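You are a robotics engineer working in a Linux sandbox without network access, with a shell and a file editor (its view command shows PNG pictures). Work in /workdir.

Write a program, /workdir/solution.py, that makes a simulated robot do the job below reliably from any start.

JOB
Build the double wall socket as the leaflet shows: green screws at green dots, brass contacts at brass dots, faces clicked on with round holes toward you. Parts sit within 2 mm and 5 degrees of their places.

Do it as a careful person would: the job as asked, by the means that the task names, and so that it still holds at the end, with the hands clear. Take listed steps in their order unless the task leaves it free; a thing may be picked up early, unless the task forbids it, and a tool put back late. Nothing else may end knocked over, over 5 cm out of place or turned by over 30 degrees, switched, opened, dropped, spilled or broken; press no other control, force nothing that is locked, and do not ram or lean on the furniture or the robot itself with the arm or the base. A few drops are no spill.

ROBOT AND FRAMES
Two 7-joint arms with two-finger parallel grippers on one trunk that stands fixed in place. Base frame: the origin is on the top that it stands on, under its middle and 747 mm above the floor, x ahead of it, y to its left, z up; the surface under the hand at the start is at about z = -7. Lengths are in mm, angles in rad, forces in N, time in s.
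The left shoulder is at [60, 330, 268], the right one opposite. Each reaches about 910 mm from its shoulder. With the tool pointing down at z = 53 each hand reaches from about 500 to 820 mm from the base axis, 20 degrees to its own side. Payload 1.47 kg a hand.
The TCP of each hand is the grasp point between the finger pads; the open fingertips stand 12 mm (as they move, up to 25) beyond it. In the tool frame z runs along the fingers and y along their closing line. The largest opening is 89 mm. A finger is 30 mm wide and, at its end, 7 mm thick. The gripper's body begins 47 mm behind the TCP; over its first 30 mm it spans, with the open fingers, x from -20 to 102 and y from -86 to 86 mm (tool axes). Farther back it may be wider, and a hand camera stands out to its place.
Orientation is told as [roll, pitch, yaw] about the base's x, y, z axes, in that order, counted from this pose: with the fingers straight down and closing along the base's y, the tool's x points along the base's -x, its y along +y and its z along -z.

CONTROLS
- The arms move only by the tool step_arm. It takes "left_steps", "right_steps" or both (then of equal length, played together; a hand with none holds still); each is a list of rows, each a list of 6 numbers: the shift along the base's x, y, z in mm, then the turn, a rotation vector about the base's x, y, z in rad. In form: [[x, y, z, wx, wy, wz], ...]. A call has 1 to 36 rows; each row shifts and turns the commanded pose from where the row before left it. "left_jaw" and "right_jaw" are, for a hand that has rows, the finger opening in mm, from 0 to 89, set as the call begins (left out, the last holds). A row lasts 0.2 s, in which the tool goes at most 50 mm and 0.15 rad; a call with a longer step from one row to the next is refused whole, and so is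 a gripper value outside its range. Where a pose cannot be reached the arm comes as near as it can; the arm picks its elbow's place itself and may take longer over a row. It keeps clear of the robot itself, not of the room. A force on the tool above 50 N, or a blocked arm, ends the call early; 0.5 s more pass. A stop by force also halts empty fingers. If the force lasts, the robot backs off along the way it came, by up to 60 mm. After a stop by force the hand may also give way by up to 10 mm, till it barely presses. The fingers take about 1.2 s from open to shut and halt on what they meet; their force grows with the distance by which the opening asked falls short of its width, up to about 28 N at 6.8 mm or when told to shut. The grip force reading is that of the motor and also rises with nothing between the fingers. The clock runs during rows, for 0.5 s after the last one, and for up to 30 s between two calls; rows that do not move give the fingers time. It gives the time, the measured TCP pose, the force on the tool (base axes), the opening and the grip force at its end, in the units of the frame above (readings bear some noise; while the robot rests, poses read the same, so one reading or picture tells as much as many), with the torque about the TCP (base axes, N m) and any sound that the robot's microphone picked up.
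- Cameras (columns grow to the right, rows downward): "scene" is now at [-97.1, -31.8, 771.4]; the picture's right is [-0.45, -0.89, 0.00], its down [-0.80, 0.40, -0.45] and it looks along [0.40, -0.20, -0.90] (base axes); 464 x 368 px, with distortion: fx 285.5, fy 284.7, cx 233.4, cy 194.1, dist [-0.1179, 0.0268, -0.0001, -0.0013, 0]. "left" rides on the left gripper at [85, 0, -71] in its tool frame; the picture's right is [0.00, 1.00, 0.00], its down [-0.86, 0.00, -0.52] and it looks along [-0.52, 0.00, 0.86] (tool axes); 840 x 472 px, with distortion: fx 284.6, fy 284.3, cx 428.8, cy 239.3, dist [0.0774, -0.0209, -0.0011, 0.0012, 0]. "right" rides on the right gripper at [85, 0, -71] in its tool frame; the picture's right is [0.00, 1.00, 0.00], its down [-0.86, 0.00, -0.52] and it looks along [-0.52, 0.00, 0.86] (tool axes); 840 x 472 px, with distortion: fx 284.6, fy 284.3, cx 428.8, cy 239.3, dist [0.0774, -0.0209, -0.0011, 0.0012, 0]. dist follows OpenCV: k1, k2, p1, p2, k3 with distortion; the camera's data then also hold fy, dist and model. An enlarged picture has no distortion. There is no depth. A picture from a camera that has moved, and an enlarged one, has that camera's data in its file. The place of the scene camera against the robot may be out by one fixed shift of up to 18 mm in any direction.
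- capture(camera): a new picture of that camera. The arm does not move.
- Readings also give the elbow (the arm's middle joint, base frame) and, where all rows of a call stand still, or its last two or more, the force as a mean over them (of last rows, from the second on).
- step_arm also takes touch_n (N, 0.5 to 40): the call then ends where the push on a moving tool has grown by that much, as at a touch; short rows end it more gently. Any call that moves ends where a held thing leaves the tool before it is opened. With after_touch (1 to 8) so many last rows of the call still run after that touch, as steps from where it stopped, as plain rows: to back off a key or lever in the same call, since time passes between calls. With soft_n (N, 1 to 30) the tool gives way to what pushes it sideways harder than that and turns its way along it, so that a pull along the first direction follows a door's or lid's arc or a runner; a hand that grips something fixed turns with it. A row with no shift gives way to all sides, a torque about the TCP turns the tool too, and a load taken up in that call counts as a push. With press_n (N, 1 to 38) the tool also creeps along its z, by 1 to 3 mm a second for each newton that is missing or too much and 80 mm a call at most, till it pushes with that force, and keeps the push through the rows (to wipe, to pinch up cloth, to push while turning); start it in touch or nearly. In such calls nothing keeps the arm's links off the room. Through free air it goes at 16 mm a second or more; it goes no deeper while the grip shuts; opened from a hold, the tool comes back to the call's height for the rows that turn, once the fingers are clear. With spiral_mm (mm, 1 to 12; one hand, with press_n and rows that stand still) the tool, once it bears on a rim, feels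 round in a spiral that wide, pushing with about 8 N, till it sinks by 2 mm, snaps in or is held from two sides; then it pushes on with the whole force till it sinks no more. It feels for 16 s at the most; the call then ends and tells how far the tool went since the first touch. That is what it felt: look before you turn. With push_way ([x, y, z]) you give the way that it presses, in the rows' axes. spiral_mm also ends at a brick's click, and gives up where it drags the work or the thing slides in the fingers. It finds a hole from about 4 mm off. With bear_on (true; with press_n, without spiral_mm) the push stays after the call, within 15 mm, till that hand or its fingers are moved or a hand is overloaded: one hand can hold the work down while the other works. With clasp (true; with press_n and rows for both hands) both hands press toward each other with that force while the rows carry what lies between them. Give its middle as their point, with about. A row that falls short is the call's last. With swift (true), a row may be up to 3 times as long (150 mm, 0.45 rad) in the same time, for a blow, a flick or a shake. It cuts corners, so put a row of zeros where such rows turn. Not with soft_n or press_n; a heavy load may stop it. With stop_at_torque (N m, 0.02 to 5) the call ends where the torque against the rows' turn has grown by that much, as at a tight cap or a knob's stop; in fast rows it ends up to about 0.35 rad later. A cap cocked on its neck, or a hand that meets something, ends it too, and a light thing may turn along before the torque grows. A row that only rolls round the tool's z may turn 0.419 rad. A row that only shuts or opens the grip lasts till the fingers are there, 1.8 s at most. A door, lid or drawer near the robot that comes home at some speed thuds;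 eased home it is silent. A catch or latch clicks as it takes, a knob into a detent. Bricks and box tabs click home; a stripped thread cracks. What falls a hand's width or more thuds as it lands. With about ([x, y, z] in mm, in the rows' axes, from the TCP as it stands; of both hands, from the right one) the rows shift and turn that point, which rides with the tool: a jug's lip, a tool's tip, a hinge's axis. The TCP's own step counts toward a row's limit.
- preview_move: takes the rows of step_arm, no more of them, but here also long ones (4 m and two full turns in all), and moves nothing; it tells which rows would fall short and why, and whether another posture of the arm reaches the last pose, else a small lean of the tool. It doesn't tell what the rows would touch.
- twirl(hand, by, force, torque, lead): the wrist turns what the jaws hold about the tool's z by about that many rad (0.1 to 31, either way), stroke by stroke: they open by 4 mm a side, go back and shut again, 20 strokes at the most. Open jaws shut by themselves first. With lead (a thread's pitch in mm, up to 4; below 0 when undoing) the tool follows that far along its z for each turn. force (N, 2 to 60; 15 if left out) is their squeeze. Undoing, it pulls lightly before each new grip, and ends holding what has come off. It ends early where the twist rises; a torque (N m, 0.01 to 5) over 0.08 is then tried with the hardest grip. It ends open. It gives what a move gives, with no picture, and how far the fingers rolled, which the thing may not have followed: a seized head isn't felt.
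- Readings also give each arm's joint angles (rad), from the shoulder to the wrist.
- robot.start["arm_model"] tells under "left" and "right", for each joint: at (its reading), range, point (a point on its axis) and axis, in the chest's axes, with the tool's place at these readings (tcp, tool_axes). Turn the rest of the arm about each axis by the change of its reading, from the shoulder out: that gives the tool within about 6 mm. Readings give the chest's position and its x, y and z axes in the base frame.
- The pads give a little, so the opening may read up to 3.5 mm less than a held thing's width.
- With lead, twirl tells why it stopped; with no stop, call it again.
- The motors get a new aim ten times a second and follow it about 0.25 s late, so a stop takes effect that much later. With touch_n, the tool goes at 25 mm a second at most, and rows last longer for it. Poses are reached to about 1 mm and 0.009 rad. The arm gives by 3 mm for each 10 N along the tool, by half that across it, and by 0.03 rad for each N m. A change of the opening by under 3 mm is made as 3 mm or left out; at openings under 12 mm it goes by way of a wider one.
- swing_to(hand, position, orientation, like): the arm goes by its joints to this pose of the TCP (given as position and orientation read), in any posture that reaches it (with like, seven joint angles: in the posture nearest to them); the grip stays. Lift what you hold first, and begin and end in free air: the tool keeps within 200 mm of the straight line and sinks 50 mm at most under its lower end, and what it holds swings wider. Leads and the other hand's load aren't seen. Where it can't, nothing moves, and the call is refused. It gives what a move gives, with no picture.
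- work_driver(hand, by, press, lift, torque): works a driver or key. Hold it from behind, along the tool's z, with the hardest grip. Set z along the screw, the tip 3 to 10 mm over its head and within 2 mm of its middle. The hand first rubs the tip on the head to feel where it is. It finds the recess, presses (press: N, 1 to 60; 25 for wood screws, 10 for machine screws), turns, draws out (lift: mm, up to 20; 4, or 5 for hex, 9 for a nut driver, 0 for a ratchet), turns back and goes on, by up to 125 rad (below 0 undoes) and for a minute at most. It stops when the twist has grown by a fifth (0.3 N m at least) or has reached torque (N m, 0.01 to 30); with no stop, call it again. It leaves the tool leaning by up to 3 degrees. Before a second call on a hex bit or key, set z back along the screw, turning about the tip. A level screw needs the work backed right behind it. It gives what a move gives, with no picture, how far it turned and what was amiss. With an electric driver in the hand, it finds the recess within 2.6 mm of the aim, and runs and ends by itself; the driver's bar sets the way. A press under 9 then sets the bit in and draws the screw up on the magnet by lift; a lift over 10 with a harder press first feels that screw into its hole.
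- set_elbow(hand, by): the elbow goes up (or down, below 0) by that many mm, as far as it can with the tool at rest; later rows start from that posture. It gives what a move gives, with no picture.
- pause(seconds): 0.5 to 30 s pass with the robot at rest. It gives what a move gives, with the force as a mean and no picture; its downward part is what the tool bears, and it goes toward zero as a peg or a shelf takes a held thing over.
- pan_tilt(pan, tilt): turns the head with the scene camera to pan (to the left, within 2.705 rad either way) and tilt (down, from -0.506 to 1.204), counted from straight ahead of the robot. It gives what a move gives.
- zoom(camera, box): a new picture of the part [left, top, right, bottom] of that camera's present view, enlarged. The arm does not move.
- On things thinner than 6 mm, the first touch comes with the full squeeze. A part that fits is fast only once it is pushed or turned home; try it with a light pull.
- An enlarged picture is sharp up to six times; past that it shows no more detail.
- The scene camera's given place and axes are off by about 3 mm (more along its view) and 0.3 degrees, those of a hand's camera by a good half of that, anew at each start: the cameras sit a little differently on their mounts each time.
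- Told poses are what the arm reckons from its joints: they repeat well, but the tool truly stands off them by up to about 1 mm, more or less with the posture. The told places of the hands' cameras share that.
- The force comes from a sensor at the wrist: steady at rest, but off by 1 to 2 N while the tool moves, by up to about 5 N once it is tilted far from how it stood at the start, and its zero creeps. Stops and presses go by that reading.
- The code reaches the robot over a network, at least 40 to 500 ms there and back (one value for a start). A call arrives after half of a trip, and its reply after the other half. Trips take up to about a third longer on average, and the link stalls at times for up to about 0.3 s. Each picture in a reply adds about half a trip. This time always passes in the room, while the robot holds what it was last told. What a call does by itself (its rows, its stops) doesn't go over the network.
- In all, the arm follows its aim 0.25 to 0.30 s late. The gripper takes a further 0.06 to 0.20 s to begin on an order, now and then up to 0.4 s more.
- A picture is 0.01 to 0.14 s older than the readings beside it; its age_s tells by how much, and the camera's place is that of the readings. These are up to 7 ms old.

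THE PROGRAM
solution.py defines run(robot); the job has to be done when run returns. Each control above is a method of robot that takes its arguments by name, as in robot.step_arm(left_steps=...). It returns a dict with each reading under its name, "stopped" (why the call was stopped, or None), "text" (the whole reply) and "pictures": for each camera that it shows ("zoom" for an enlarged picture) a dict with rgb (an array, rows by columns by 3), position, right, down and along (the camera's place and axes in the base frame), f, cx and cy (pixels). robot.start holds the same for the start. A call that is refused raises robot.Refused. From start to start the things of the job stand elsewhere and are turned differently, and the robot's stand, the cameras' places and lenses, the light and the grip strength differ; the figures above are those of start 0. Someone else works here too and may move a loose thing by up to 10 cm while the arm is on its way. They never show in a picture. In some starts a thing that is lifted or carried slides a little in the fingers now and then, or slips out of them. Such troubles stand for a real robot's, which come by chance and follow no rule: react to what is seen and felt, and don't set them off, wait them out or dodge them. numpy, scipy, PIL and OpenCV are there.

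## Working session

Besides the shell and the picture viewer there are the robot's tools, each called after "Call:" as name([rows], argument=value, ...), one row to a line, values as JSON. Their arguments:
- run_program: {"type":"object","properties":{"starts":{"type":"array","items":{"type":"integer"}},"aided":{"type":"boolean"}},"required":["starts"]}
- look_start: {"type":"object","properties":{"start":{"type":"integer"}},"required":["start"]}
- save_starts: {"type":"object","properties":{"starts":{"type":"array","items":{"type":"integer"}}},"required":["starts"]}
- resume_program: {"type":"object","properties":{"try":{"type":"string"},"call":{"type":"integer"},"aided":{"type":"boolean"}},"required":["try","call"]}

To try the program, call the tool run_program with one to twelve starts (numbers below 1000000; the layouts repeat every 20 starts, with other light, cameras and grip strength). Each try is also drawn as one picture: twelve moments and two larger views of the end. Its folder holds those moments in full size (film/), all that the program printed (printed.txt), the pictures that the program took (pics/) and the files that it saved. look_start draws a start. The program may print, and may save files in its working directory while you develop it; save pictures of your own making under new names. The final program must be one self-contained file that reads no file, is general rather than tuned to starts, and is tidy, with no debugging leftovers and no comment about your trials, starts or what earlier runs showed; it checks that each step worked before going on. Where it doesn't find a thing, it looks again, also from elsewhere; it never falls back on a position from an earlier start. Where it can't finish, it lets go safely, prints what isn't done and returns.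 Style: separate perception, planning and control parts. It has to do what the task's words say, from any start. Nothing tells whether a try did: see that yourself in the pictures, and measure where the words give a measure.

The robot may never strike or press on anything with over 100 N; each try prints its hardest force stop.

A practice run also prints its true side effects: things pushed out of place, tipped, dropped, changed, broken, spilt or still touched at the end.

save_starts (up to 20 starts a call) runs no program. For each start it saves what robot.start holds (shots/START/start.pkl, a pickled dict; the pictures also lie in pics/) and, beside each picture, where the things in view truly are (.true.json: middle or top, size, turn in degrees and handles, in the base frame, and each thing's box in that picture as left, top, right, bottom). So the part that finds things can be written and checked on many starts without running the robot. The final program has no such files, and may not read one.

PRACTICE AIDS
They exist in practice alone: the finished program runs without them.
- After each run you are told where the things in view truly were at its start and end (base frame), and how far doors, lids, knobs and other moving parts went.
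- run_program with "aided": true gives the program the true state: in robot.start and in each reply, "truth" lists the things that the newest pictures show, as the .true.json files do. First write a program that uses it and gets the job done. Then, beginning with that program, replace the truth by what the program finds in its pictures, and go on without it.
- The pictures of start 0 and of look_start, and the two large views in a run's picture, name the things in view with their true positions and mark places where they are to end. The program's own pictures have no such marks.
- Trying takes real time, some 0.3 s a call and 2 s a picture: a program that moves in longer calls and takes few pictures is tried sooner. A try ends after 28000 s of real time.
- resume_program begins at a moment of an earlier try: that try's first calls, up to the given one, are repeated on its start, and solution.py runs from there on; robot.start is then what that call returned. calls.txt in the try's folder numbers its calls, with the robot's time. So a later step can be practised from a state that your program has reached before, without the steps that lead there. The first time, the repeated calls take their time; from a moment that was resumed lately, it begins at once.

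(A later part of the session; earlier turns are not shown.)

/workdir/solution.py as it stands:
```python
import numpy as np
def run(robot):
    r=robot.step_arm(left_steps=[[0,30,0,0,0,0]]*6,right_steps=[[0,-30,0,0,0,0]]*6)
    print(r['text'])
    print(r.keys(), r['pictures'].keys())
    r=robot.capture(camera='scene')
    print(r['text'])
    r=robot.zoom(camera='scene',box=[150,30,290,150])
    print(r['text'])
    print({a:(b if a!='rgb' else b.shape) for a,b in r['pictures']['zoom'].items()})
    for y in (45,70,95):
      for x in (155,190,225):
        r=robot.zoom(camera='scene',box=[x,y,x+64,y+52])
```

Call:
run_program(starts=[8], aided=true)

```text
start 8: the program ran to its end; ended at 3 s after 12 calls; force stops 0; side effects: none; picture: runs/002_start8/film.png
truly, at the start (base frame, mm): socket bracket middle [197.0, 174.0, 5.0], turned -3.0 degrees; socket back middle [390.0, 343.0, 3.0], turned 95.0 degrees; tinned contact middle [222.0, -190.0, 10.0], turned -7.0 degrees; socket bracket middle [308.0, 239.0, 5.0], turned -168.0 degrees; socket back middle [391.0, 70.0, 3.0], turned -121.0 degrees; brass contact middle [226.0, -161.0, 10.0], turned -7.0 degrees; tinned contact middle [219.0, -220.0, 10.0], turned -7.0 degrees; wall plate middle [269.0, -321.0, -3.0], turned 154.0 degrees; socket face middle [51.0, -207.0, 4.0], turned -163.0 degrees; socket face middle [148.0, 71.0, 4.0], turned -144.0 degrees; leaflet middle [564.0, 28.0, 127.0], turned -107.0 degrees; zinc bracket middle [372.0, -446.0, 5.0], turned 7.0 degrees; zinc bracket middle [257.0, -447.0, 5.0], turned 80.0 degrees; zinc bracket middle [366.0, -535.0, 5.0], turned -179.0 degrees; zinc bracket middle [177.0, -449.0, 5.0], turned -86.0 degrees
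truly, at the end (base frame, mm): socket bracket middle [197.0, 174.0, 5.0], turned -3.0 degrees; socket back middle [390.0, 343.0, 3.0], turned 95.0 degrees; tinned contact middle [222.0, -190.0, 10.0], turned -7.0 degrees; socket bracket middle [308.0, 239.0, 5.0], turned -168.0 degrees; socket back middle [391.0, 70.0, 3.0], turned -121.0 degrees; brass contact middle [226.0, -161.0, 10.0], turned -7.0 degrees; tinned contact middle [219.0, -220.0, 10.0], turned -7.0 degrees; wall plate middle [269.0, -321.0, -3.0], turned 154.0 degrees; socket face middle [51.0, -207.0, 4.0], turned -163.0 degrees; socket face middle [148.0, 71.0, 4.0], turned -144.0 degrees; zinc bracket middle [372.0, -446.0, 5.0], turned 7.0 degrees; zinc bracket middle [366.0, -535.0, 5.0], turned -179.0 degrees; zinc bracket middle [257.0, -447.0, 5.0], turned 80.0 degrees; bare zinc bracket middle [347.0, -614.0, 5.0], turned -4.0 degrees; zinc bracket middle [177.0, -449.0, 5.0], turned -86.0 degrees; leaflet middle [564.0, 28.0, 127.0], turned -107.0 degrees
time_s: 1.9
left_position: [431.6, 346.4, 297.7]
left_orientation: [0.0, -0.002, 0.0]
left_ft_force: [0.0, -0.1, 0.0]
left_moment: [0.02, 0.01, -0.01]
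left_opening: 88.8
left_grasp_force: 0.1
left_joint angles: [0.691, -0.459, -0.604, 2.196, -0.262, 1.337, -2.943]
left_elbow: [8.9, 410.9, 549.8]
right_position: [403.5, -406.7, 306.1]
right_orientation: [0.002, 0.0, 0.0]
right_ft_force: [0.4, -0.3, 0.1]
right_moment: [0.05, 0.05, -0.01]
right_opening: 88.8
right_grasp_force: 0.1
right_joint angles: [0.941, -0.752, -0.833, 2.201, -0.529, 1.511, -2.843]
right_elbow: [-11.1, -494.0, 505.8]
left joints allow a turn about the tool's z of: [1.047, -6.283]
right joints allow a turn about the tool's z of: [6.283, -1.047]
chest position: [-0.0, -0.1, 268.0]
chest axes: [[1.0, 0.0, 0.0], [0.0, 1.0, 0.0], [0.0, 0.0, 1.0]]
head pan, tilt: [-0.031, 1.185]
dict_keys(['stopped', 'text', 'time_s', 'left_position', 'left_orientation', 'left_ft_force', 'left_moment', 'left_opening', 'left_grasp_force', 'left_joint angles', 'left_elbow', 'right_position', 'right_orientation', 'right_ft_force', 'right_moment', 'right_opening', 'right_grasp_force', 'right_joint angles', 'right_elbow', "left joints allow a turn about the tool's z of", "right joints allow a turn about the tool's z of", 'chest position', 'chest axes', 'head pan, tilt', 'truth', 'pictures']) dict_keys([])
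taken
2.86 times; it has an f, cx and cy of its own
{'position': array([-96.3,  -2. , 766.3]), 'right': array([-0.0308, -0.9995,  0.    ]), 'down': array([-0.926 ,  0.0286, -0.3764]), 'along': array([ 0.3763, -0.0116, -0.9264]), 'f': 725.3, 'cx': 272.5, 'cy': 500.6, 'age_s': 0.092, 'rgb': (374, 464, 3)}
```

```bash
cd /workdir && ls -R runs/002_start8 | head -70; cat runs/002_start8/calls.txt | cut -c1-200
```

```text
runs/002_start8:
calls.txt
film
film.png
pics
printed.txt
solution.py

runs/002_start8/film:
00_0s.png
01_0s.png
02_0s.png
03_2s.png
04_2s.png
05_2s.png
06_2s.png
07_2s.png
08_2s.png
09_3s.png
10_3s.png
11_3s.png

runs/002_start8/pics:
000_left.json
000_left.png
000_right.json
000_right.png
000_scene.json
000_scene.png
002_scene.json
002_scene.png
003_zoom.json
003_zoom.png
004_zoom.json
004_zoom.png
005_zoom.json
005_zoom.png
006_zoom.json
006_zoom.png
007_zoom.json
007_zoom.png
008_zoom.json
008_zoom.png
009_zoom.json
009_zoom.png
010_zoom.json
010_zoom.png
011_zoom.json
011_zoom.png
012_zoom.json
012_zoom.png
1 1.9 s step_arm
2 2.0 s capture
3 2.1 s zoom
4 2.2 s zoom
5 2.2 s zoom
6 2.3 s zoom
7 2.4 s zoom
8 2.5 s zoom
9 2.6 s zoom
10 2.7 s zoom
11 2.8 s zoom
12 2.8 s zoom
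```

View /workdir/runs/002_start8/film.png

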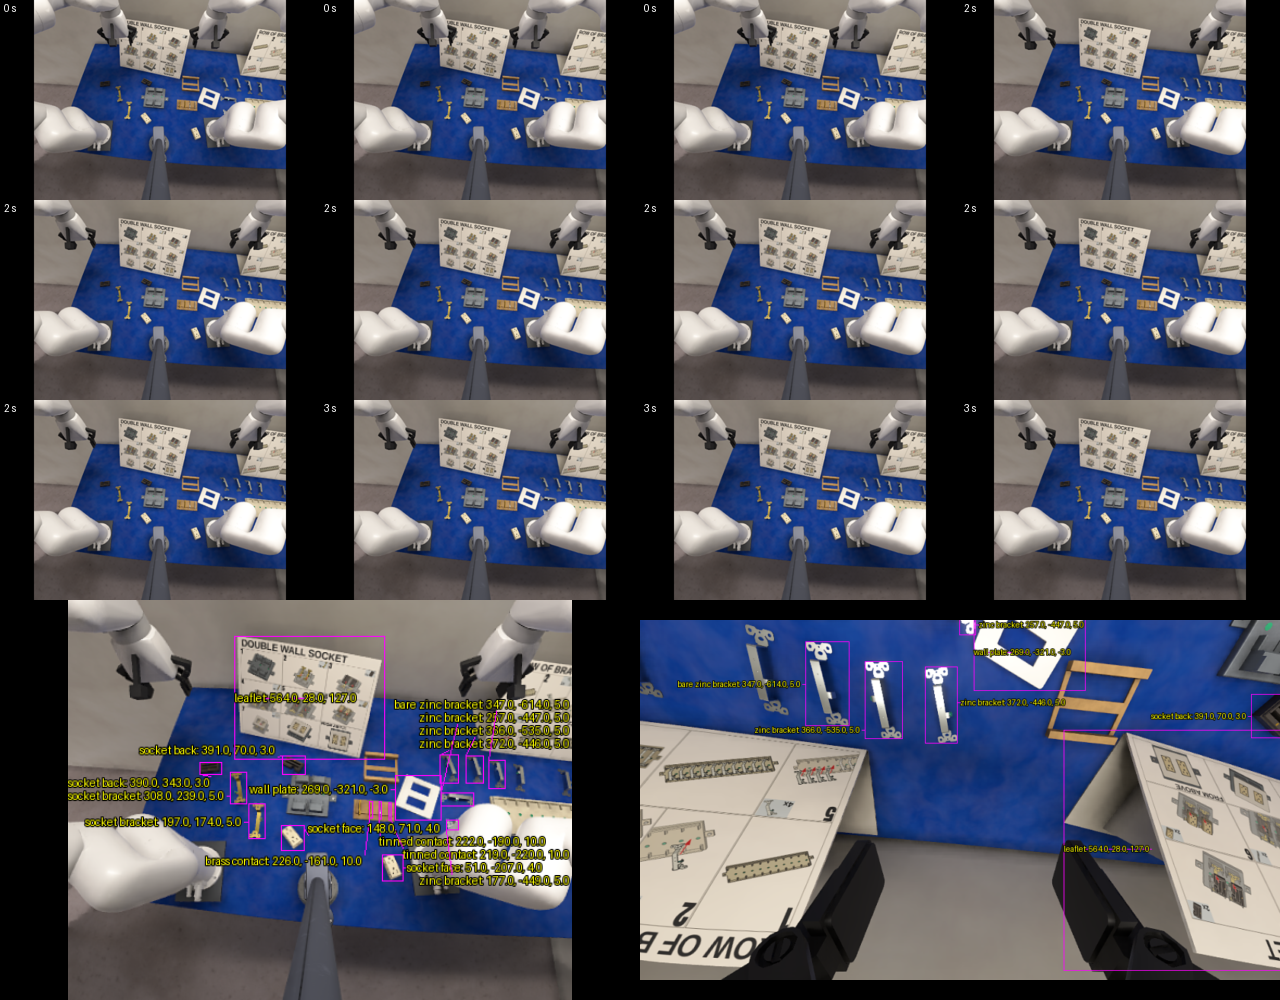

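```bash
cd /workdir && cat > dev/base.py <<'E'
import numpy as np, cv2, pickle
from scipy.spatial.transform import Rotation as Rot
DOWN=np.diag([-1.,1.,-1.])
def project(pic,P):
    P=np.atleast_2d(P)-np.asarray(pic['position'])
    x=P@np.asarray(pic['right']);y=P@np.asarray(pic['down']);z=P@np.asarray(pic['along'])
    x=x/z;y=y/z
    if 'dist' in pic:
        k1,k2,p1,p2,k3=pic['dist'];r2=x*x+y*y;k=1+k1*r2+k2*r2*r2+k3*r2**3
        x,y=x*k+2*p1*x*y+p2*(r2+2*x*x),y*k+p1*(r2+2*y*y)+2*p2*x*y
    return np.stack([pic['f']*x+pic['cx'],pic.get('fy',pic['f'])*y+pic['cy']],-1)
def toolR(o): return Rot.from_euler('xyz',o).as_matrix()@DOWN
class Dev:
    def __init__(s,robot):
        s.robot=robot;s.r=robot.start
        s.cmd={h:(np.array(s.r[h+'_position'],float),Rot.from_euler('xyz',s.r[h+'_orientation'])) for h in('left','right')}
    def sync(s,h): s.cmd[h]=(np.array(s.r[h+'_position'],float),Rot.from_euler('xyz',s.r[h+'_orientation']))
    def move(s,h,p=None,o=None,step=40,jaw=None,still=0,**kw):
        p0,R0=s.cmd[h]
        p=p0 if p is None else np.array(p,float);R=R0 if o is None else (o if isinstance(o,Rot) else Rot.from_euler('xyz',o))
        w=(R*R0.inv()).as_rotvec();n=int(max(1,np.ceil(np.linalg.norm(p-p0)/step),np.ceil(np.linalg.norm(w)/.14)))
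        rows=[[*((p-p0)/n),*(w/n)]]*n+[[0]*6]*still
        rows=[[float(v) for v in r] for r in rows]
        if jaw is not None: kw[h+'_jaw']=jaw
        while rows:
            s.r=s.robot.step_arm(**{h+'_steps':rows[:36]},**kw);rows=rows[36:]
            if s.r['stopped']: break
        s.cmd[h]=(p,R)
        if s.r['stopped'] or 'press_n' in kw: s.sync(h)
        r=s.r
        print(h,'->',np.round(p,1),'at',r[h+'_position'],r[h+'_orientation'],'F',r[h+'_ft_force'],'open',r[h+'_opening'],r[h+'_grasp_force'],'q',r[h+'_joint angles'],r['stopped'],[l for l in r['text'].split('\n') if 'sound' in l or 'heard' in l])
        return s.r
    def zoom(s,cam,P,half,pic=None):
        pic=pic or s.robot.capture(camera=cam)['pictures'][cam]
        u,v=project(pic,P)[0];d=(np.array(P)-pic['position'])@pic['along']
        H,W=pic['rgb'].shape[:2]
        hh=max(half*pic['f']/d,H/12);hw=hh*W/H
        box=[int(max(0,u-hw)),int(max(0,v-hh)),int(min(W,u+hw)),int(min(H,v+hh))]
        r=s.robot.zoom(camera=cam,box=box)
        return r['pictures']['zoom']
E
cat dev/base.py > solution.py; cat >> solution.py <<'E'
def run(robot):
    d=Dev(robot)
    d.move('right',[400,-400,305])
    d.move('left',[300,110,300])
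    a=np.radians(-17)
    d.move('left',[380,80,250],[0,-0.4,a])
    pic=robot.capture(camera='left')['pictures']['left']
    c=np.array([564,28,127.]);n=np.array([np.cos(a),np.sin(a),0]);t=np.array([np.sin(a),-np.cos(a),0])
    up=n*0.55+np.array([0,0,0.83])
    for j in (80,-10,-100):
        for i in (-135,0,135):
            try: d.zoom('left',c+t*i+up*j,60,pic)
            except Exception as e: print(e)
E
```

```text
(no output)
```

Call:
run_program(starts=[8], aided=true)

```text
start 8: the program ran to its end; ended at 6 s after 13 calls; force stops 0; side effects: none; picture: runs/003_start8/film.png
truly, at the start (base frame, mm): socket bracket middle [197.0, 174.0, 5.0], turned -3.0 degrees; socket back middle [390.0, 343.0, 3.0], turned 95.0 degrees; tinned contact middle [222.0, -190.0, 10.0], turned -7.0 degrees; socket bracket middle [308.0, 239.0, 5.0], turned -168.0 degrees; socket back middle [391.0, 70.0, 3.0], turned -121.0 degrees; brass contact middle [226.0, -161.0, 10.0], turned -7.0 degrees; tinned contact middle [219.0, -220.0, 10.0], turned -7.0 degrees; wall plate middle [269.0, -321.0, -3.0], turned 154.0 degrees; socket face middle [51.0, -207.0, 4.0], turned -163.0 degrees; socket face middle [148.0, 71.0, 4.0], turned -144.0 degrees; leaflet middle [564.0, 28.0, 127.0], turned -107.0 degrees; zinc bracket middle [372.0, -446.0, 5.0], turned 7.0 degrees; zinc bracket middle [257.0, -447.0, 5.0], turned 80.0 degrees; zinc bracket middle [366.0, -535.0, 5.0], turned -179.0 degrees; zinc bracket middle [177.0, -449.0, 5.0], turned -86.0 degrees
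truly, at the end (base frame, mm): socket bracket middle [197.0, 174.0, 5.0], turned -3.0 degrees; socket back middle [390.0, 343.0, 3.0], turned 95.0 degrees; tinned contact middle [222.0, -190.0, 10.0], turned -7.0 degrees; socket bracket middle [308.0, 239.0, 5.0], turned -168.0 degrees; socket back middle [391.0, 70.0, 3.0], turned -121.0 degrees; brass contact middle [226.0, -161.0, 10.0], turned -7.0 degrees; tinned contact middle [219.0, -220.0, 10.0], turned -7.0 degrees; wall plate middle [269.0, -321.0, -3.0], turned 154.0 degrees; socket face middle [51.0, -207.0, 4.0], turned -163.0 degrees; socket face middle [148.0, 71.0, 4.0], turned -144.0 degrees; leaflet middle [564.0, 28.0, 127.0], turned -107.0 degrees; zinc bracket middle [372.0, -446.0, 5.0], turned 7.0 degrees; zinc bracket middle [366.0, -535.0, 5.0], turned -179.0 degrees; zinc bracket middle [257.0, -447.0, 5.0], turned 80.0 degrees; bare zinc bracket middle [347.0, -614.0, 5.0], turned -4.0 degrees; zinc bracket middle [177.0, -449.0, 5.0], turned -86.0 degrees
right -> [ 400. -400.  305.] at [400.8, -398.9, 305.0] [0.0, 0.0, 0.002] F [0.4, 0.0, -0.3] open 88.8 0.0 q [0.942, -0.757, -0.817, 2.215, -0.527, 1.511, -2.824] None []
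left -> [300. 110. 300.] at [299.1, 110.5, 299.9] [0.0, -0.005, 0.001] F [-0.2, -0.3, 0.4] open 88.8 0.1 q [0.935, -0.539, -0.15, 2.327, -0.082, 1.347, -2.316] None []
left -> [380.  80. 250.] at [380.4, 80.1, 249.4] [0.002, -0.396, -0.297] F [-0.2, 0.2, -0.1] open 88.8 0.1 q [0.902, -0.483, -0.164, 2.552, -0.368, 0.738, -2.463] None []
```

```bash
cd /workdir && cat > dev/mont.py <<'E'
import sys,cv2,numpy as np
out=sys.argv[1];cols=int(sys.argv[2]);opt=sys.argv[3];fs=sys.argv[4:]
ims=[cv2.imread(f) for f in fs]
if 'r' in opt: ims=[i[::-1,::-1].copy() for i in ims]
sc=float(opt.strip('r') or 1)
H=max(i.shape[0] for i in ims);W=max(i.shape[1] for i in ims)
o=[]
for i,f in zip(ims,fs):
    c=np.zeros((H,W,3),np.uint8);c[:i.shape[0],:i.shape[1]]=i
    c=cv2.resize(c,None,fx=sc,fy=sc,interpolation=cv2.INTER_AREA if sc<1 else cv2.INTER_CUBIC)
    cv2.putText(c,f.split('/')[-1][:-4],(3,12),0,.4,(0,255,255),1);o.append(c)
while len(o)%cols:o.append(o[0]*0)
cv2.imwrite(out,np.vstack([np.hstack(o[i:i+cols]) for i in range(0,len(o),cols)]))
E
python3 dev/mont.py view/a.png 1 r2 runs/003_start8/pics/004_left.png; python3 dev/mont.py view/b.png 3 r0.8 runs/003_start8/pics/*zoom.png
```

```text
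[ WARN:0@0.008] global loadsave.cpp:275 findDecoder imread_('runs/003_start8/pics/004_left.png'): can't open/read file: check file path/integrity
Traceback (most recent call last):
  File "/workdir/dev/mont.py", line 4, in <module>
    if 'r' in opt: ims=[i[::-1,::-1].copy() for i in ims]
                        ~^^^^^^^^^^^
TypeError: 'NoneType' object is not subscriptable
```

View /workdir/view/a.png

```text
The path /workdir/view/a.png does not exist. Please provide a valid path.
```

View /workdir/view/b.png

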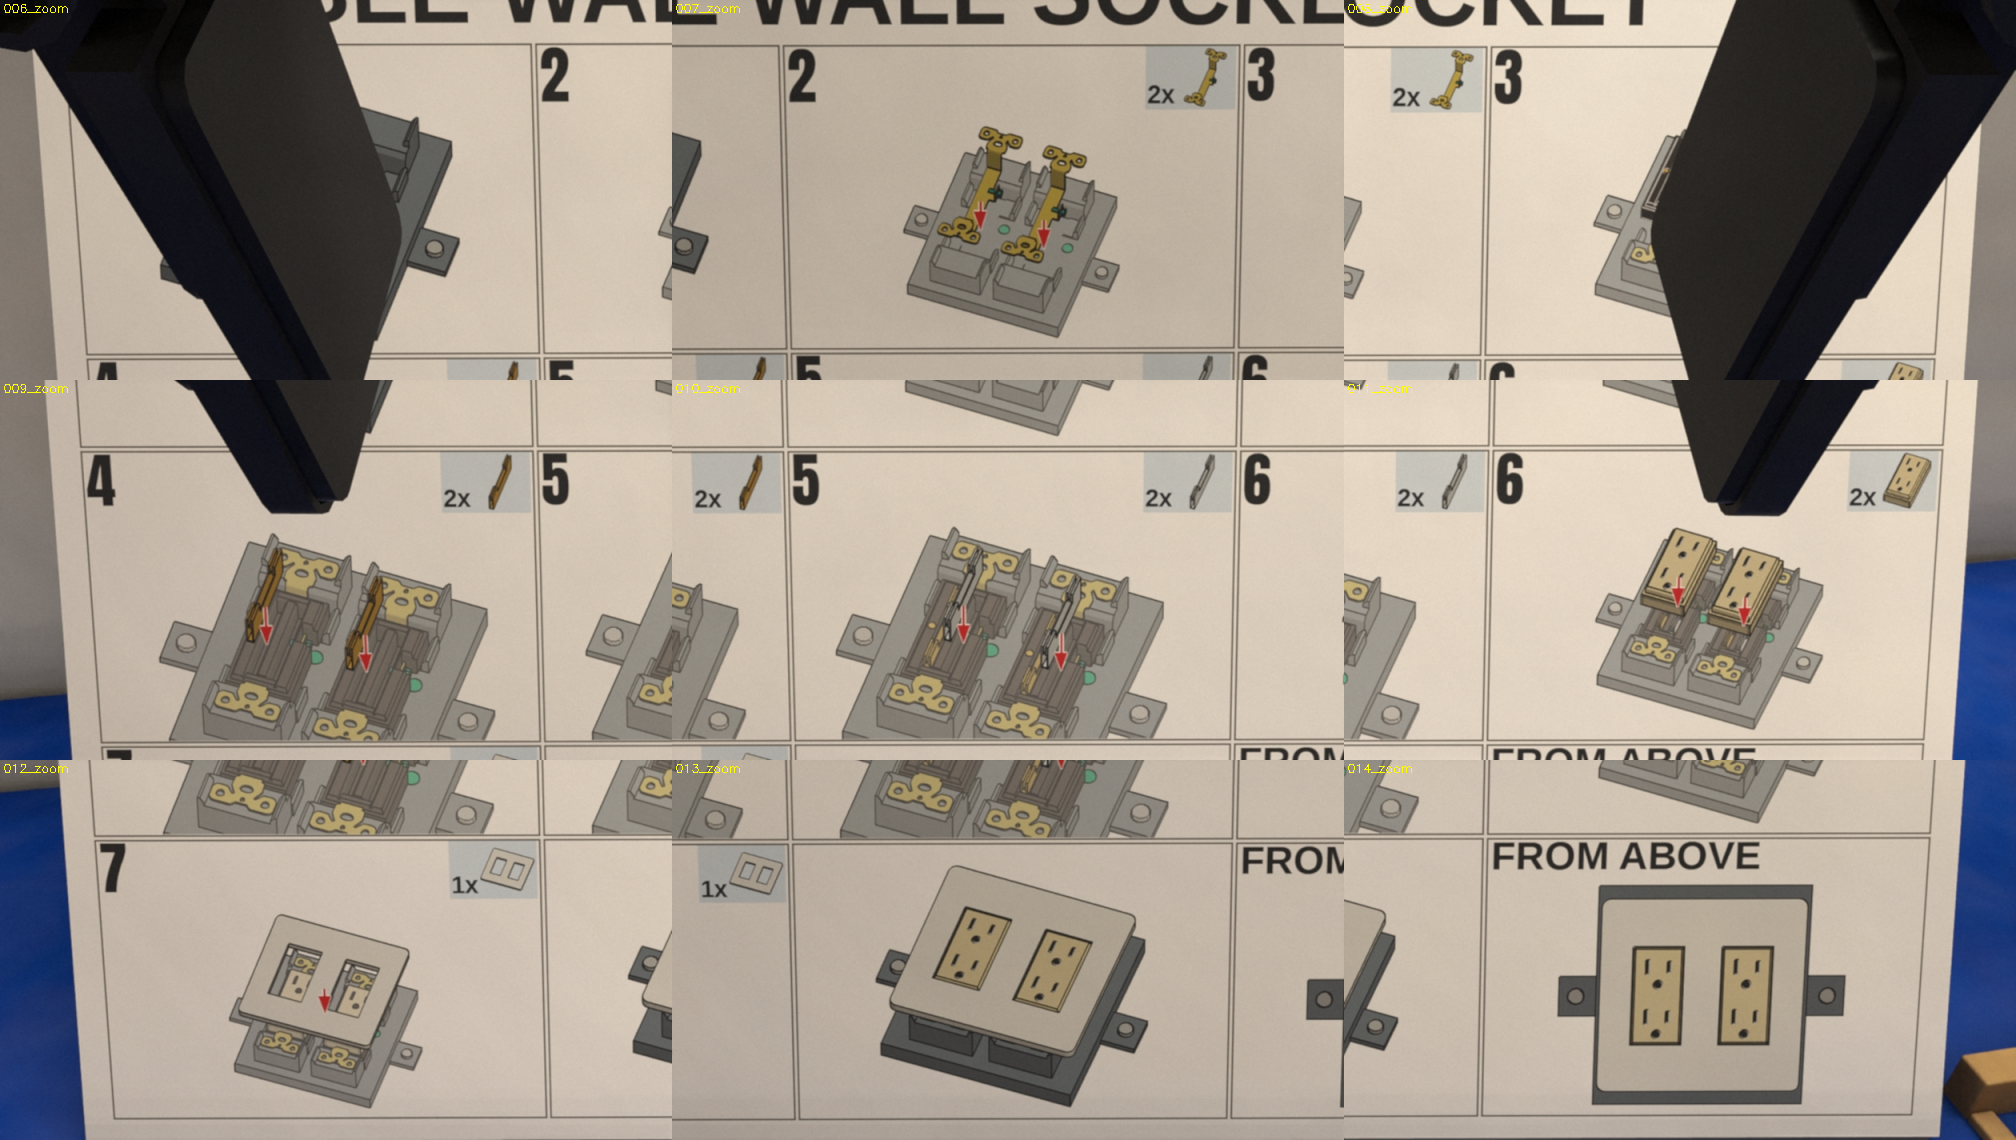

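```bash
cd /workdir && cat >> dev/base.py <<'E'
CAM=np.array([85,0,-71.]);ALONG=np.array([-.517,0,.856])
def view_pose(P,dist,yaw,pitch=0.,roll=0.):
    """TCP pose so that the camera axis points at P."""
    o=Rot.from_euler('xyz',[roll,pitch,yaw]);R=o.as_matrix()@DOWN
    cam=np.array(P)-R@ALONG*dist
    return cam-R@CAM,o
E
cat dev/base.py > solution.py; cat >> solution.py <<'E'
def run(robot):
    d=Dev(robot)
    d.move('right',[400,-400,305])
    d.move('left',[300,110,300])
    a=np.radians(-17)
    d.move('left',[400,80,330],[0,-0.6,a])
    pic=robot.capture(camera='left')['pictures']['left']
    c=np.array([564,28,127.]);n=np.array([np.cos(a),np.sin(a),0]);t=np.array([np.sin(a),-np.cos(a),0])
    up=n*0.55+np.array([0,0,0.83])
    for j,i in ((75,-135),(75,0),(75,135),(-20,-135),(-20,0),(-20,135)):
            d.zoom('left',c+t*i+up*j,45,pic)
    d.move('left',[300,110,300],[0,0,0])
    for name,P,half in (('jig',[255,20,10],85),('br',[197,174,5],60),('back',[390,343,3],36),('face',[148,71,4],36)):
      for yaw,pitch in ((0,0.543),(0,-0.2),(-1.57,-0.2)):
        p,o=view_pose(P,220,yaw,pitch)
        d.move('left',p,o)
        d.zoom('left',P,half)
    d.move('left',[300,350,300],[0,0,0])
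    d.move('right',[300,-200,300],[0,0,0])
    for name,P,half in (('tray',[222,-175,10],50),('rest',[350,-190,10],70),('pl',[269,-321,0],85)):
      for yaw,pitch in ((0,0.543),(0,-0.2),(1.57,-0.2)):
        p,o=view_pose(P,220,yaw,pitch)
        d.move('right',p,o)
        d.zoom('right',P,half)
E
```

```text
(no output)
```

Call:
run_program(starts=[8], aided=true)

```text
start 8: the program ran to its end; ended at 63 s after 76 calls; force stops 0; side effects: none; picture: runs/004_start8/film.png
truly, at the start (base frame, mm): socket bracket middle [197.0, 174.0, 5.0], turned -3.0 degrees; socket back middle [390.0, 343.0, 3.0], turned 95.0 degrees; tinned contact middle [222.0, -190.0, 10.0], turned -7.0 degrees; socket bracket middle [308.0, 239.0, 5.0], turned -168.0 degrees; socket back middle [391.0, 70.0, 3.0], turned -121.0 degrees; brass contact middle [226.0, -161.0, 10.0], turned -7.0 degrees; tinned contact middle [219.0, -220.0, 10.0], turned -7.0 degrees; wall plate middle [269.0, -321.0, -3.0], turned 154.0 degrees; socket face middle [51.0, -207.0, 4.0], turned -163.0 degrees; socket face middle [148.0, 71.0, 4.0], turned -144.0 degrees; leaflet middle [564.0, 28.0, 127.0], turned -107.0 degrees; zinc bracket middle [372.0, -446.0, 5.0], turned 7.0 degrees; zinc bracket middle [257.0, -447.0, 5.0], turned 80.0 degrees; zinc bracket middle [366.0, -535.0, 5.0], turned -179.0 degrees; zinc bracket middle [177.0, -449.0, 5.0], turned -86.0 degrees
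truly, at the end (base frame, mm): socket bracket middle [197.0, 174.0, 5.0], turned -3.0 degrees; socket back middle [390.0, 343.0, 3.0], turned 95.0 degrees; brass contact middle [230.0, -131.0, 10.0], turned -7.0 degrees; tinned contact middle [222.0, -190.0, 10.0], turned -7.0 degrees; socket bracket middle [308.0, 239.0, 5.0], turned -168.0 degrees; socket back middle [391.0, 70.0, 3.0], turned -121.0 degrees; brass contact middle [226.0, -161.0, 10.0], turned -7.0 degrees; tinned contact middle [219.0, -220.0, 10.0], turned -7.0 degrees; wall plate middle [269.0, -321.0, -3.0], turned 154.0 degrees; socket face middle [51.0, -207.0, 4.0], turned -163.0 degrees; socket face middle [148.0, 71.0, 4.0], turned -144.0 degrees; zinc bracket middle [257.0, -447.0, 5.0], turned 80.0 degrees; zinc bracket middle [177.0, -449.0, 5.0], turned -86.0 degrees; zinc bracket middle [372.0, -446.0, 5.0], turned 7.0 degrees; zinc bracket middle [366.0, -535.0, 5.0], turned -179.0 degrees; bare zinc bracket middle [347.0, -614.0, 5.0], turned -4.0 degrees
1.723, -1.248, 2.836, -1.389, 1.634, -2.735] None []
left -> [184.   71.  119.3] at [146.3, 31.1, 120.0] [0.681, 0.106, 1.146] F [0.4, 0.9, 0.1] open 88.8 0.0 q [2.663, -0.841, -1.592, 2.365, -0.302, 1.264, -0.599] None []
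left -> [ 96.5  71.  113.3] at [58.3, 31.1, 114.1] [0.002, -0.196, 1.179] F [0.3, 0.1, 0.0] open 88.8 0.0 q [2.595, -0.442, -0.974, 2.613, -0.478, 1.045, 0.038] None []
left -> [148.  122.5 113.3] at [70.9, 43.5, 113.8] [-0.002, -0.199, 0.785] F [0.1, 0.2, -0.1] open 88.8 0.0 q [2.587, -0.557, -0.962, 2.674, -0.644, 1.093, -0.229] None []
left -> [300. 350. 300.] at [222.9, 272.3, 301.7] [0.155, -0.341, 2.312] F [0.1, 0.1, 0.1] open 88.8 0.1 q [1.587, -1.141, -0.698, 2.374, -0.365, 2.026, 0.4] None []
right -> [ 300. -200.  300.] at [299.1, -200.6, 299.5] [-0.002, 0.0, 0.002] F [0.6, 0.2, 0.0] open 88.8 0.1 q [1.014, -0.785, -0.36, 2.438, -0.255, 1.461, -2.358] None []
right -> [ 258.  -175.   125.3] at [258.3, -175.8, 125.9] [-0.002, 0.545, -0.002] F [-0.4, 0.3, 0.0] open 88.8 0.1 q [1.211, -0.244, -0.745, 2.552, 0.101, 1.251, -2.676] None []
right -> [ 170.5 -175.   119.3] at [169.9, -175.6, 120.0] [0.002, -0.206, -0.003] F [0.4, -0.3, 0.0] open 88.8 0.1 q [1.431, -1.243, -0.367, 3.161, -0.586, 1.206, -1.623] None []
right -> [ 222.  -226.5  119.3] at [188.5, -193.7, 119.7] [0.002, -0.201, 0.553] F [0.6, -0.4, -0.1] open 88.8 0.1 q [1.716, -1.946, -0.937, 3.161, -1.122, 1.85, -2.023] None []
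right -> [ 386.  -190.   125.3] at [352.8, -157.5, 126.4] [-0.625, 0.204, -1.014] F [0.5, -0.4, 0.1] open 88.8 0.0 q [2.375, -1.126, -1.6, 2.014, -0.66, 1.768, -0.998] None []
right -> [ 298.5 -190.   119.3] at [265.1, -157.4, 119.7] [0.0, -0.204, -1.012] F [0.4, -0.3, -0.1] open 88.8 0.1 q [1.977, -1.038, -1.075, 2.752, -1.025, 1.431, -0.49] None []
right -> [ 350.  -241.5  119.3] at [316.1, -208.7, 120.4] [0.003, -0.203, 0.56] F [0.8, -0.4, 0.1] open 88.8 0.1 q [1.59, -1.59, -1.176, 2.883, -1.335, 1.543, -2.358] None []
right -> [ 305.  -321.   115.3] at [270.7, -287.6, 116.3] [-0.623, 0.202, -1.016] F [0.1, 0.6, 0.1] open 88.8 0.0 q [1.763, -1.044, -1.424, 2.466, -0.679, 1.735, -1.173] None []
right -> [ 217.5 -321.   109.3] at [200.2, -288.1, 111.2] [-0.117, -0.129, -0.994] F [0.5, 0.0, 0.2] open 88.8 0.0 q [1.208, -1.463, -0.785, 3.089, -0.822, 1.669, -0.97] None []
right -> [ 269.  -372.5  109.3] at [222.6, -311.3, 111.4] [-0.119, -0.125, -0.283] F [0.3, -0.1, -0.3] open 88.8 0.0 q [1.154, -1.752, -0.873, 3.129, -1.021, 1.857, -1.74] None []
```

```bash
cd /workdir && R=$(ls -d runs/* | tail -1); cat $R/printed.txt; F=($R/pics/*zoom.png); python3 dev/mont.py view/a.png 3 r0.8 ${F[@]:0:6};  python3 dev/mont.py view/b.png 2 r1 ${F[@]:6:6}; python3 dev/mont.py view/c.png 2 r1 ${F[@]:12:6};python3 dev/mont.py view/d.png 3 r0.8 ${F[@]:18:9}
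```

```text
right -> [ 400. -400.  305.] at [399.9, -400.5, 305.0] [0.002, 0.0, 0.0] F [0.8, -0.1, 0.0] open 88.8 0.0 q [0.939, -0.761, -0.817, 2.217, -0.527, 1.511, -2.826] None []
left -> [300. 110. 300.] at [299.4, 110.0, 299.8] [0.0, -0.004, 0.0] F [-0.2, -0.1, -0.1] open 88.8 0.1 q [0.935, -0.536, -0.15, 2.323, -0.08, 1.347, -2.318] None []
left -> [400.  80. 330.] at [399.7, 80.1, 329.2] [0.002, -0.599, -0.297] F [-0.1, 0.1, -0.3] open 88.8 0.1 q [0.864, -0.593, -0.119, 2.494, -0.478, 0.74, -2.416] None []
left -> [300. 110. 300.] at [299.6, 109.7, 299.8] [0.0, -0.003, -0.002] F [0.0, 0.0, -0.2] open 88.8 0.0 q [0.932, -0.536, -0.148, 2.325, -0.08, 1.346, -2.321] None []
left -> [291.   20.  125.3] at [291.4, 19.8, 124.8] [0.005, 0.544, -0.002] F [0.5, 0.1, 0.3] open 88.8 0.1 q [0.97, 0.188, -0.25, 2.135, 0.405, 1.285, -2.637] None []
left -> [203.5  20.  119.3] at [203.5, 20.8, 118.8] [-0.002, -0.2, 0.002] F [-0.3, 0.0, 0.0] open 88.8 0.0 q [1.087, -0.305, 0.14, 2.719, -0.239, 0.667, -1.735] None []
left -> [255.   71.5 119.3] at [255.2, 71.5, 118.9] [-0.002, -0.201, -1.573] F [-0.2, -0.3, 0.2] open 88.8 0.1 q [2.033, -1.121, -1.237, 2.751, -1.11, 1.077, -3.063] None []
left -> [233.  174.  120.3] at [232.7, 174.8, 120.9] [0.0, 0.543, 0.002] F [0.1, -0.1, 0.1] open 88.8 0.0 q [1.808, -0.864, -1.293, 2.615, -0.44, 1.33, -2.098] None []
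left -> [145.5 174.  114.3] at [144.9, 174.6, 114.3] [-0.005, -0.206, 0.003] F [0.0, -0.1, 0.0] open 88.8 0.0 q [1.765, -1.388, -0.578, 3.164, -0.785, 1.41, -1.323] None []
left -> [197.  225.5 114.3] at [158.5, 185.9, 115.8] [0.003, -0.201, -0.393] F [0.3, 0.0, -0.4] open 88.8 0.1 q [2.033, -2.019, -0.915, 3.163, -1.129, 2.019, -1.578] None []
left -> [426.  343.  118.3] at [387.9, 303.5, 119.9] [0.681, 0.112, 1.147] F [0.2, 0.0, 0.1] open 88.8 0.1 q [2.086, -1.281, -1.534, 1.984, -0.855, 2.032, -1.028] None []
left -> [338.5 343.  112.3] at [299.6, 302.7, 113.2] [-0.004, -0.202, 1.177] F [0.2, 0.0, 0.1] open 88.8 0.0 q [1.433, -1.464, -1.084, 2.887, -1.216, 1.73, -0.77] None []
left -> [390.  394.5 112.3] at [351.4, 354.9, 113.3] [0.004, -0.197, -0.396] F [0.1, -0.2, 0.0] open 88.8 0.0 q [1.114, -1.723, -1.248, 2.836, -1.389, 1.634, -2.735] None []
left -> [184.   71.  119.3] at [146.3, 31.1, 120.0] [0.681, 0.106, 1.146] F [0.4, 0.9, 0.1] open 88.8 0.0 q [2.663, -0.841, -1.592, 2.365, -0.302, 1.264, -0.599] None []
left -> [ 96.5  71.  113.3] at [58.3, 31.1, 114.1] [0.002, -0.196, 1.179] F [0.3, 0.1, 0.0] open 88.8 0.0 q [2.595, -0.442, -0.974, 2.613, -0.478, 1.045, 0.038] None []
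left -> [148.  122.5 113.3] at [70.9, 43.5, 113.8] [-0.002, -0.199, 0.785] F [0.1, 0.2, -0.1] open 88.8 0.0 q [2.587, -0.557, -0.962, 2.674, -0.644, 1.093, -0.229] None []
left -> [300. 350. 300.] at [222.9, 272.3, 301.7] [0.155, -0.341, 2.312] F [0.1, 0.1, 0.1] open 88.8 0.1 q [1.587, -1.141, -0.698, 2.374, -0.365, 2.026, 0.4] None []
right -> [ 300. -200.  300.] at [299.1, -200.6, 299.5] [-0.002, 0.0, 0.002] F [0.6, 0.2, 0.0] open 88.8 0.1 q [1.014, -0.785, -0.36, 2.438, -0.255, 1.461, -2.358] None []
right -> [ 258.  -175.   125.3] at [258.3, -175.8, 125.9] [-0.002, 0.545, -0.002] F [-0.4, 0.3, 0.0] open 88.8 0.1 q [1.211, -0.244, -0.745, 2.552, 0.101, 1.251, -2.676] None []
right -> [ 170.5 -175.   119.3] at [169.9, -175.6, 120.0] [0.002, -0.206, -0.003] F [0.4, -0.3, 0.0] open 88.8 0.1 q [1.431, -1.243, -0.367, 3.161, -0.586, 1.206, -1.623] None []
right -> [ 222.  -226.5  119.3] at [188.5, -193.7, 119.7] [0.002, -0.201, 0.553] F [0.6, -0.4, -0.1] open 88.8 0.1 q [1.716, -1.946, -0.937, 3.161, -1.122, 1.85, -2.023] None []
right -> [ 386.  -190.   125.3] at [352.8, -157.5, 126.4] [-0.625, 0.204, -1.014] F [0.5, -0.4, 0.1] open 88.8 0.0 q [2.375, -1.126, -1.6, 2.014, -0.66, 1.768, -0.998] None []
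right -> [ 298.5 -190.   119.3] at [265.1, -157.4, 119.7] [0.0, -0.204, -1.012] F [0.4, -0.3, -0.1] open 88.8 0.1 q [1.977, -1.038, -1.075, 2.752, -1.025, 1.431, -0.49] None []
right -> [ 350.  -241.5  119.3] at [316.1, -208.7, 120.4] [0.003, -0.203, 0.56] F [0.8, -0.4, 0.1] open 88.8 0.1 q [1.59, -1.59, -1.176, 2.883, -1.335, 1.543, -2.358] None []
right -> [ 305.  -321.   115.3] at [270.7, -287.6, 116.3] [-0.623, 0.202, -1.016] F [0.1, 0.6, 0.1] open 88.8 0.0 q [1.763, -1.044, -1.424, 2.466, -0.679, 1.735, -1.173] None []
right -> [ 217.5 -321.   109.3] at [200.2, -288.1, 111.2] [-0.117, -0.129, -0.994] F [0.5, 0.0, 0.2] open 88.8 0.0 q [1.208, -1.463, -0.785, 3.089, -0.822, 1.669, -0.97] None []
right -> [ 269.  -372.5  109.3] at [222.6, -311.3, 111.4] [-0.119, -0.125, -0.283] F [0.3, -0.1, -0.3] open 88.8 0.0 q [1.154, -1.752, -0.873, 3.129, -1.021, 1.857, -1.74] None []
```

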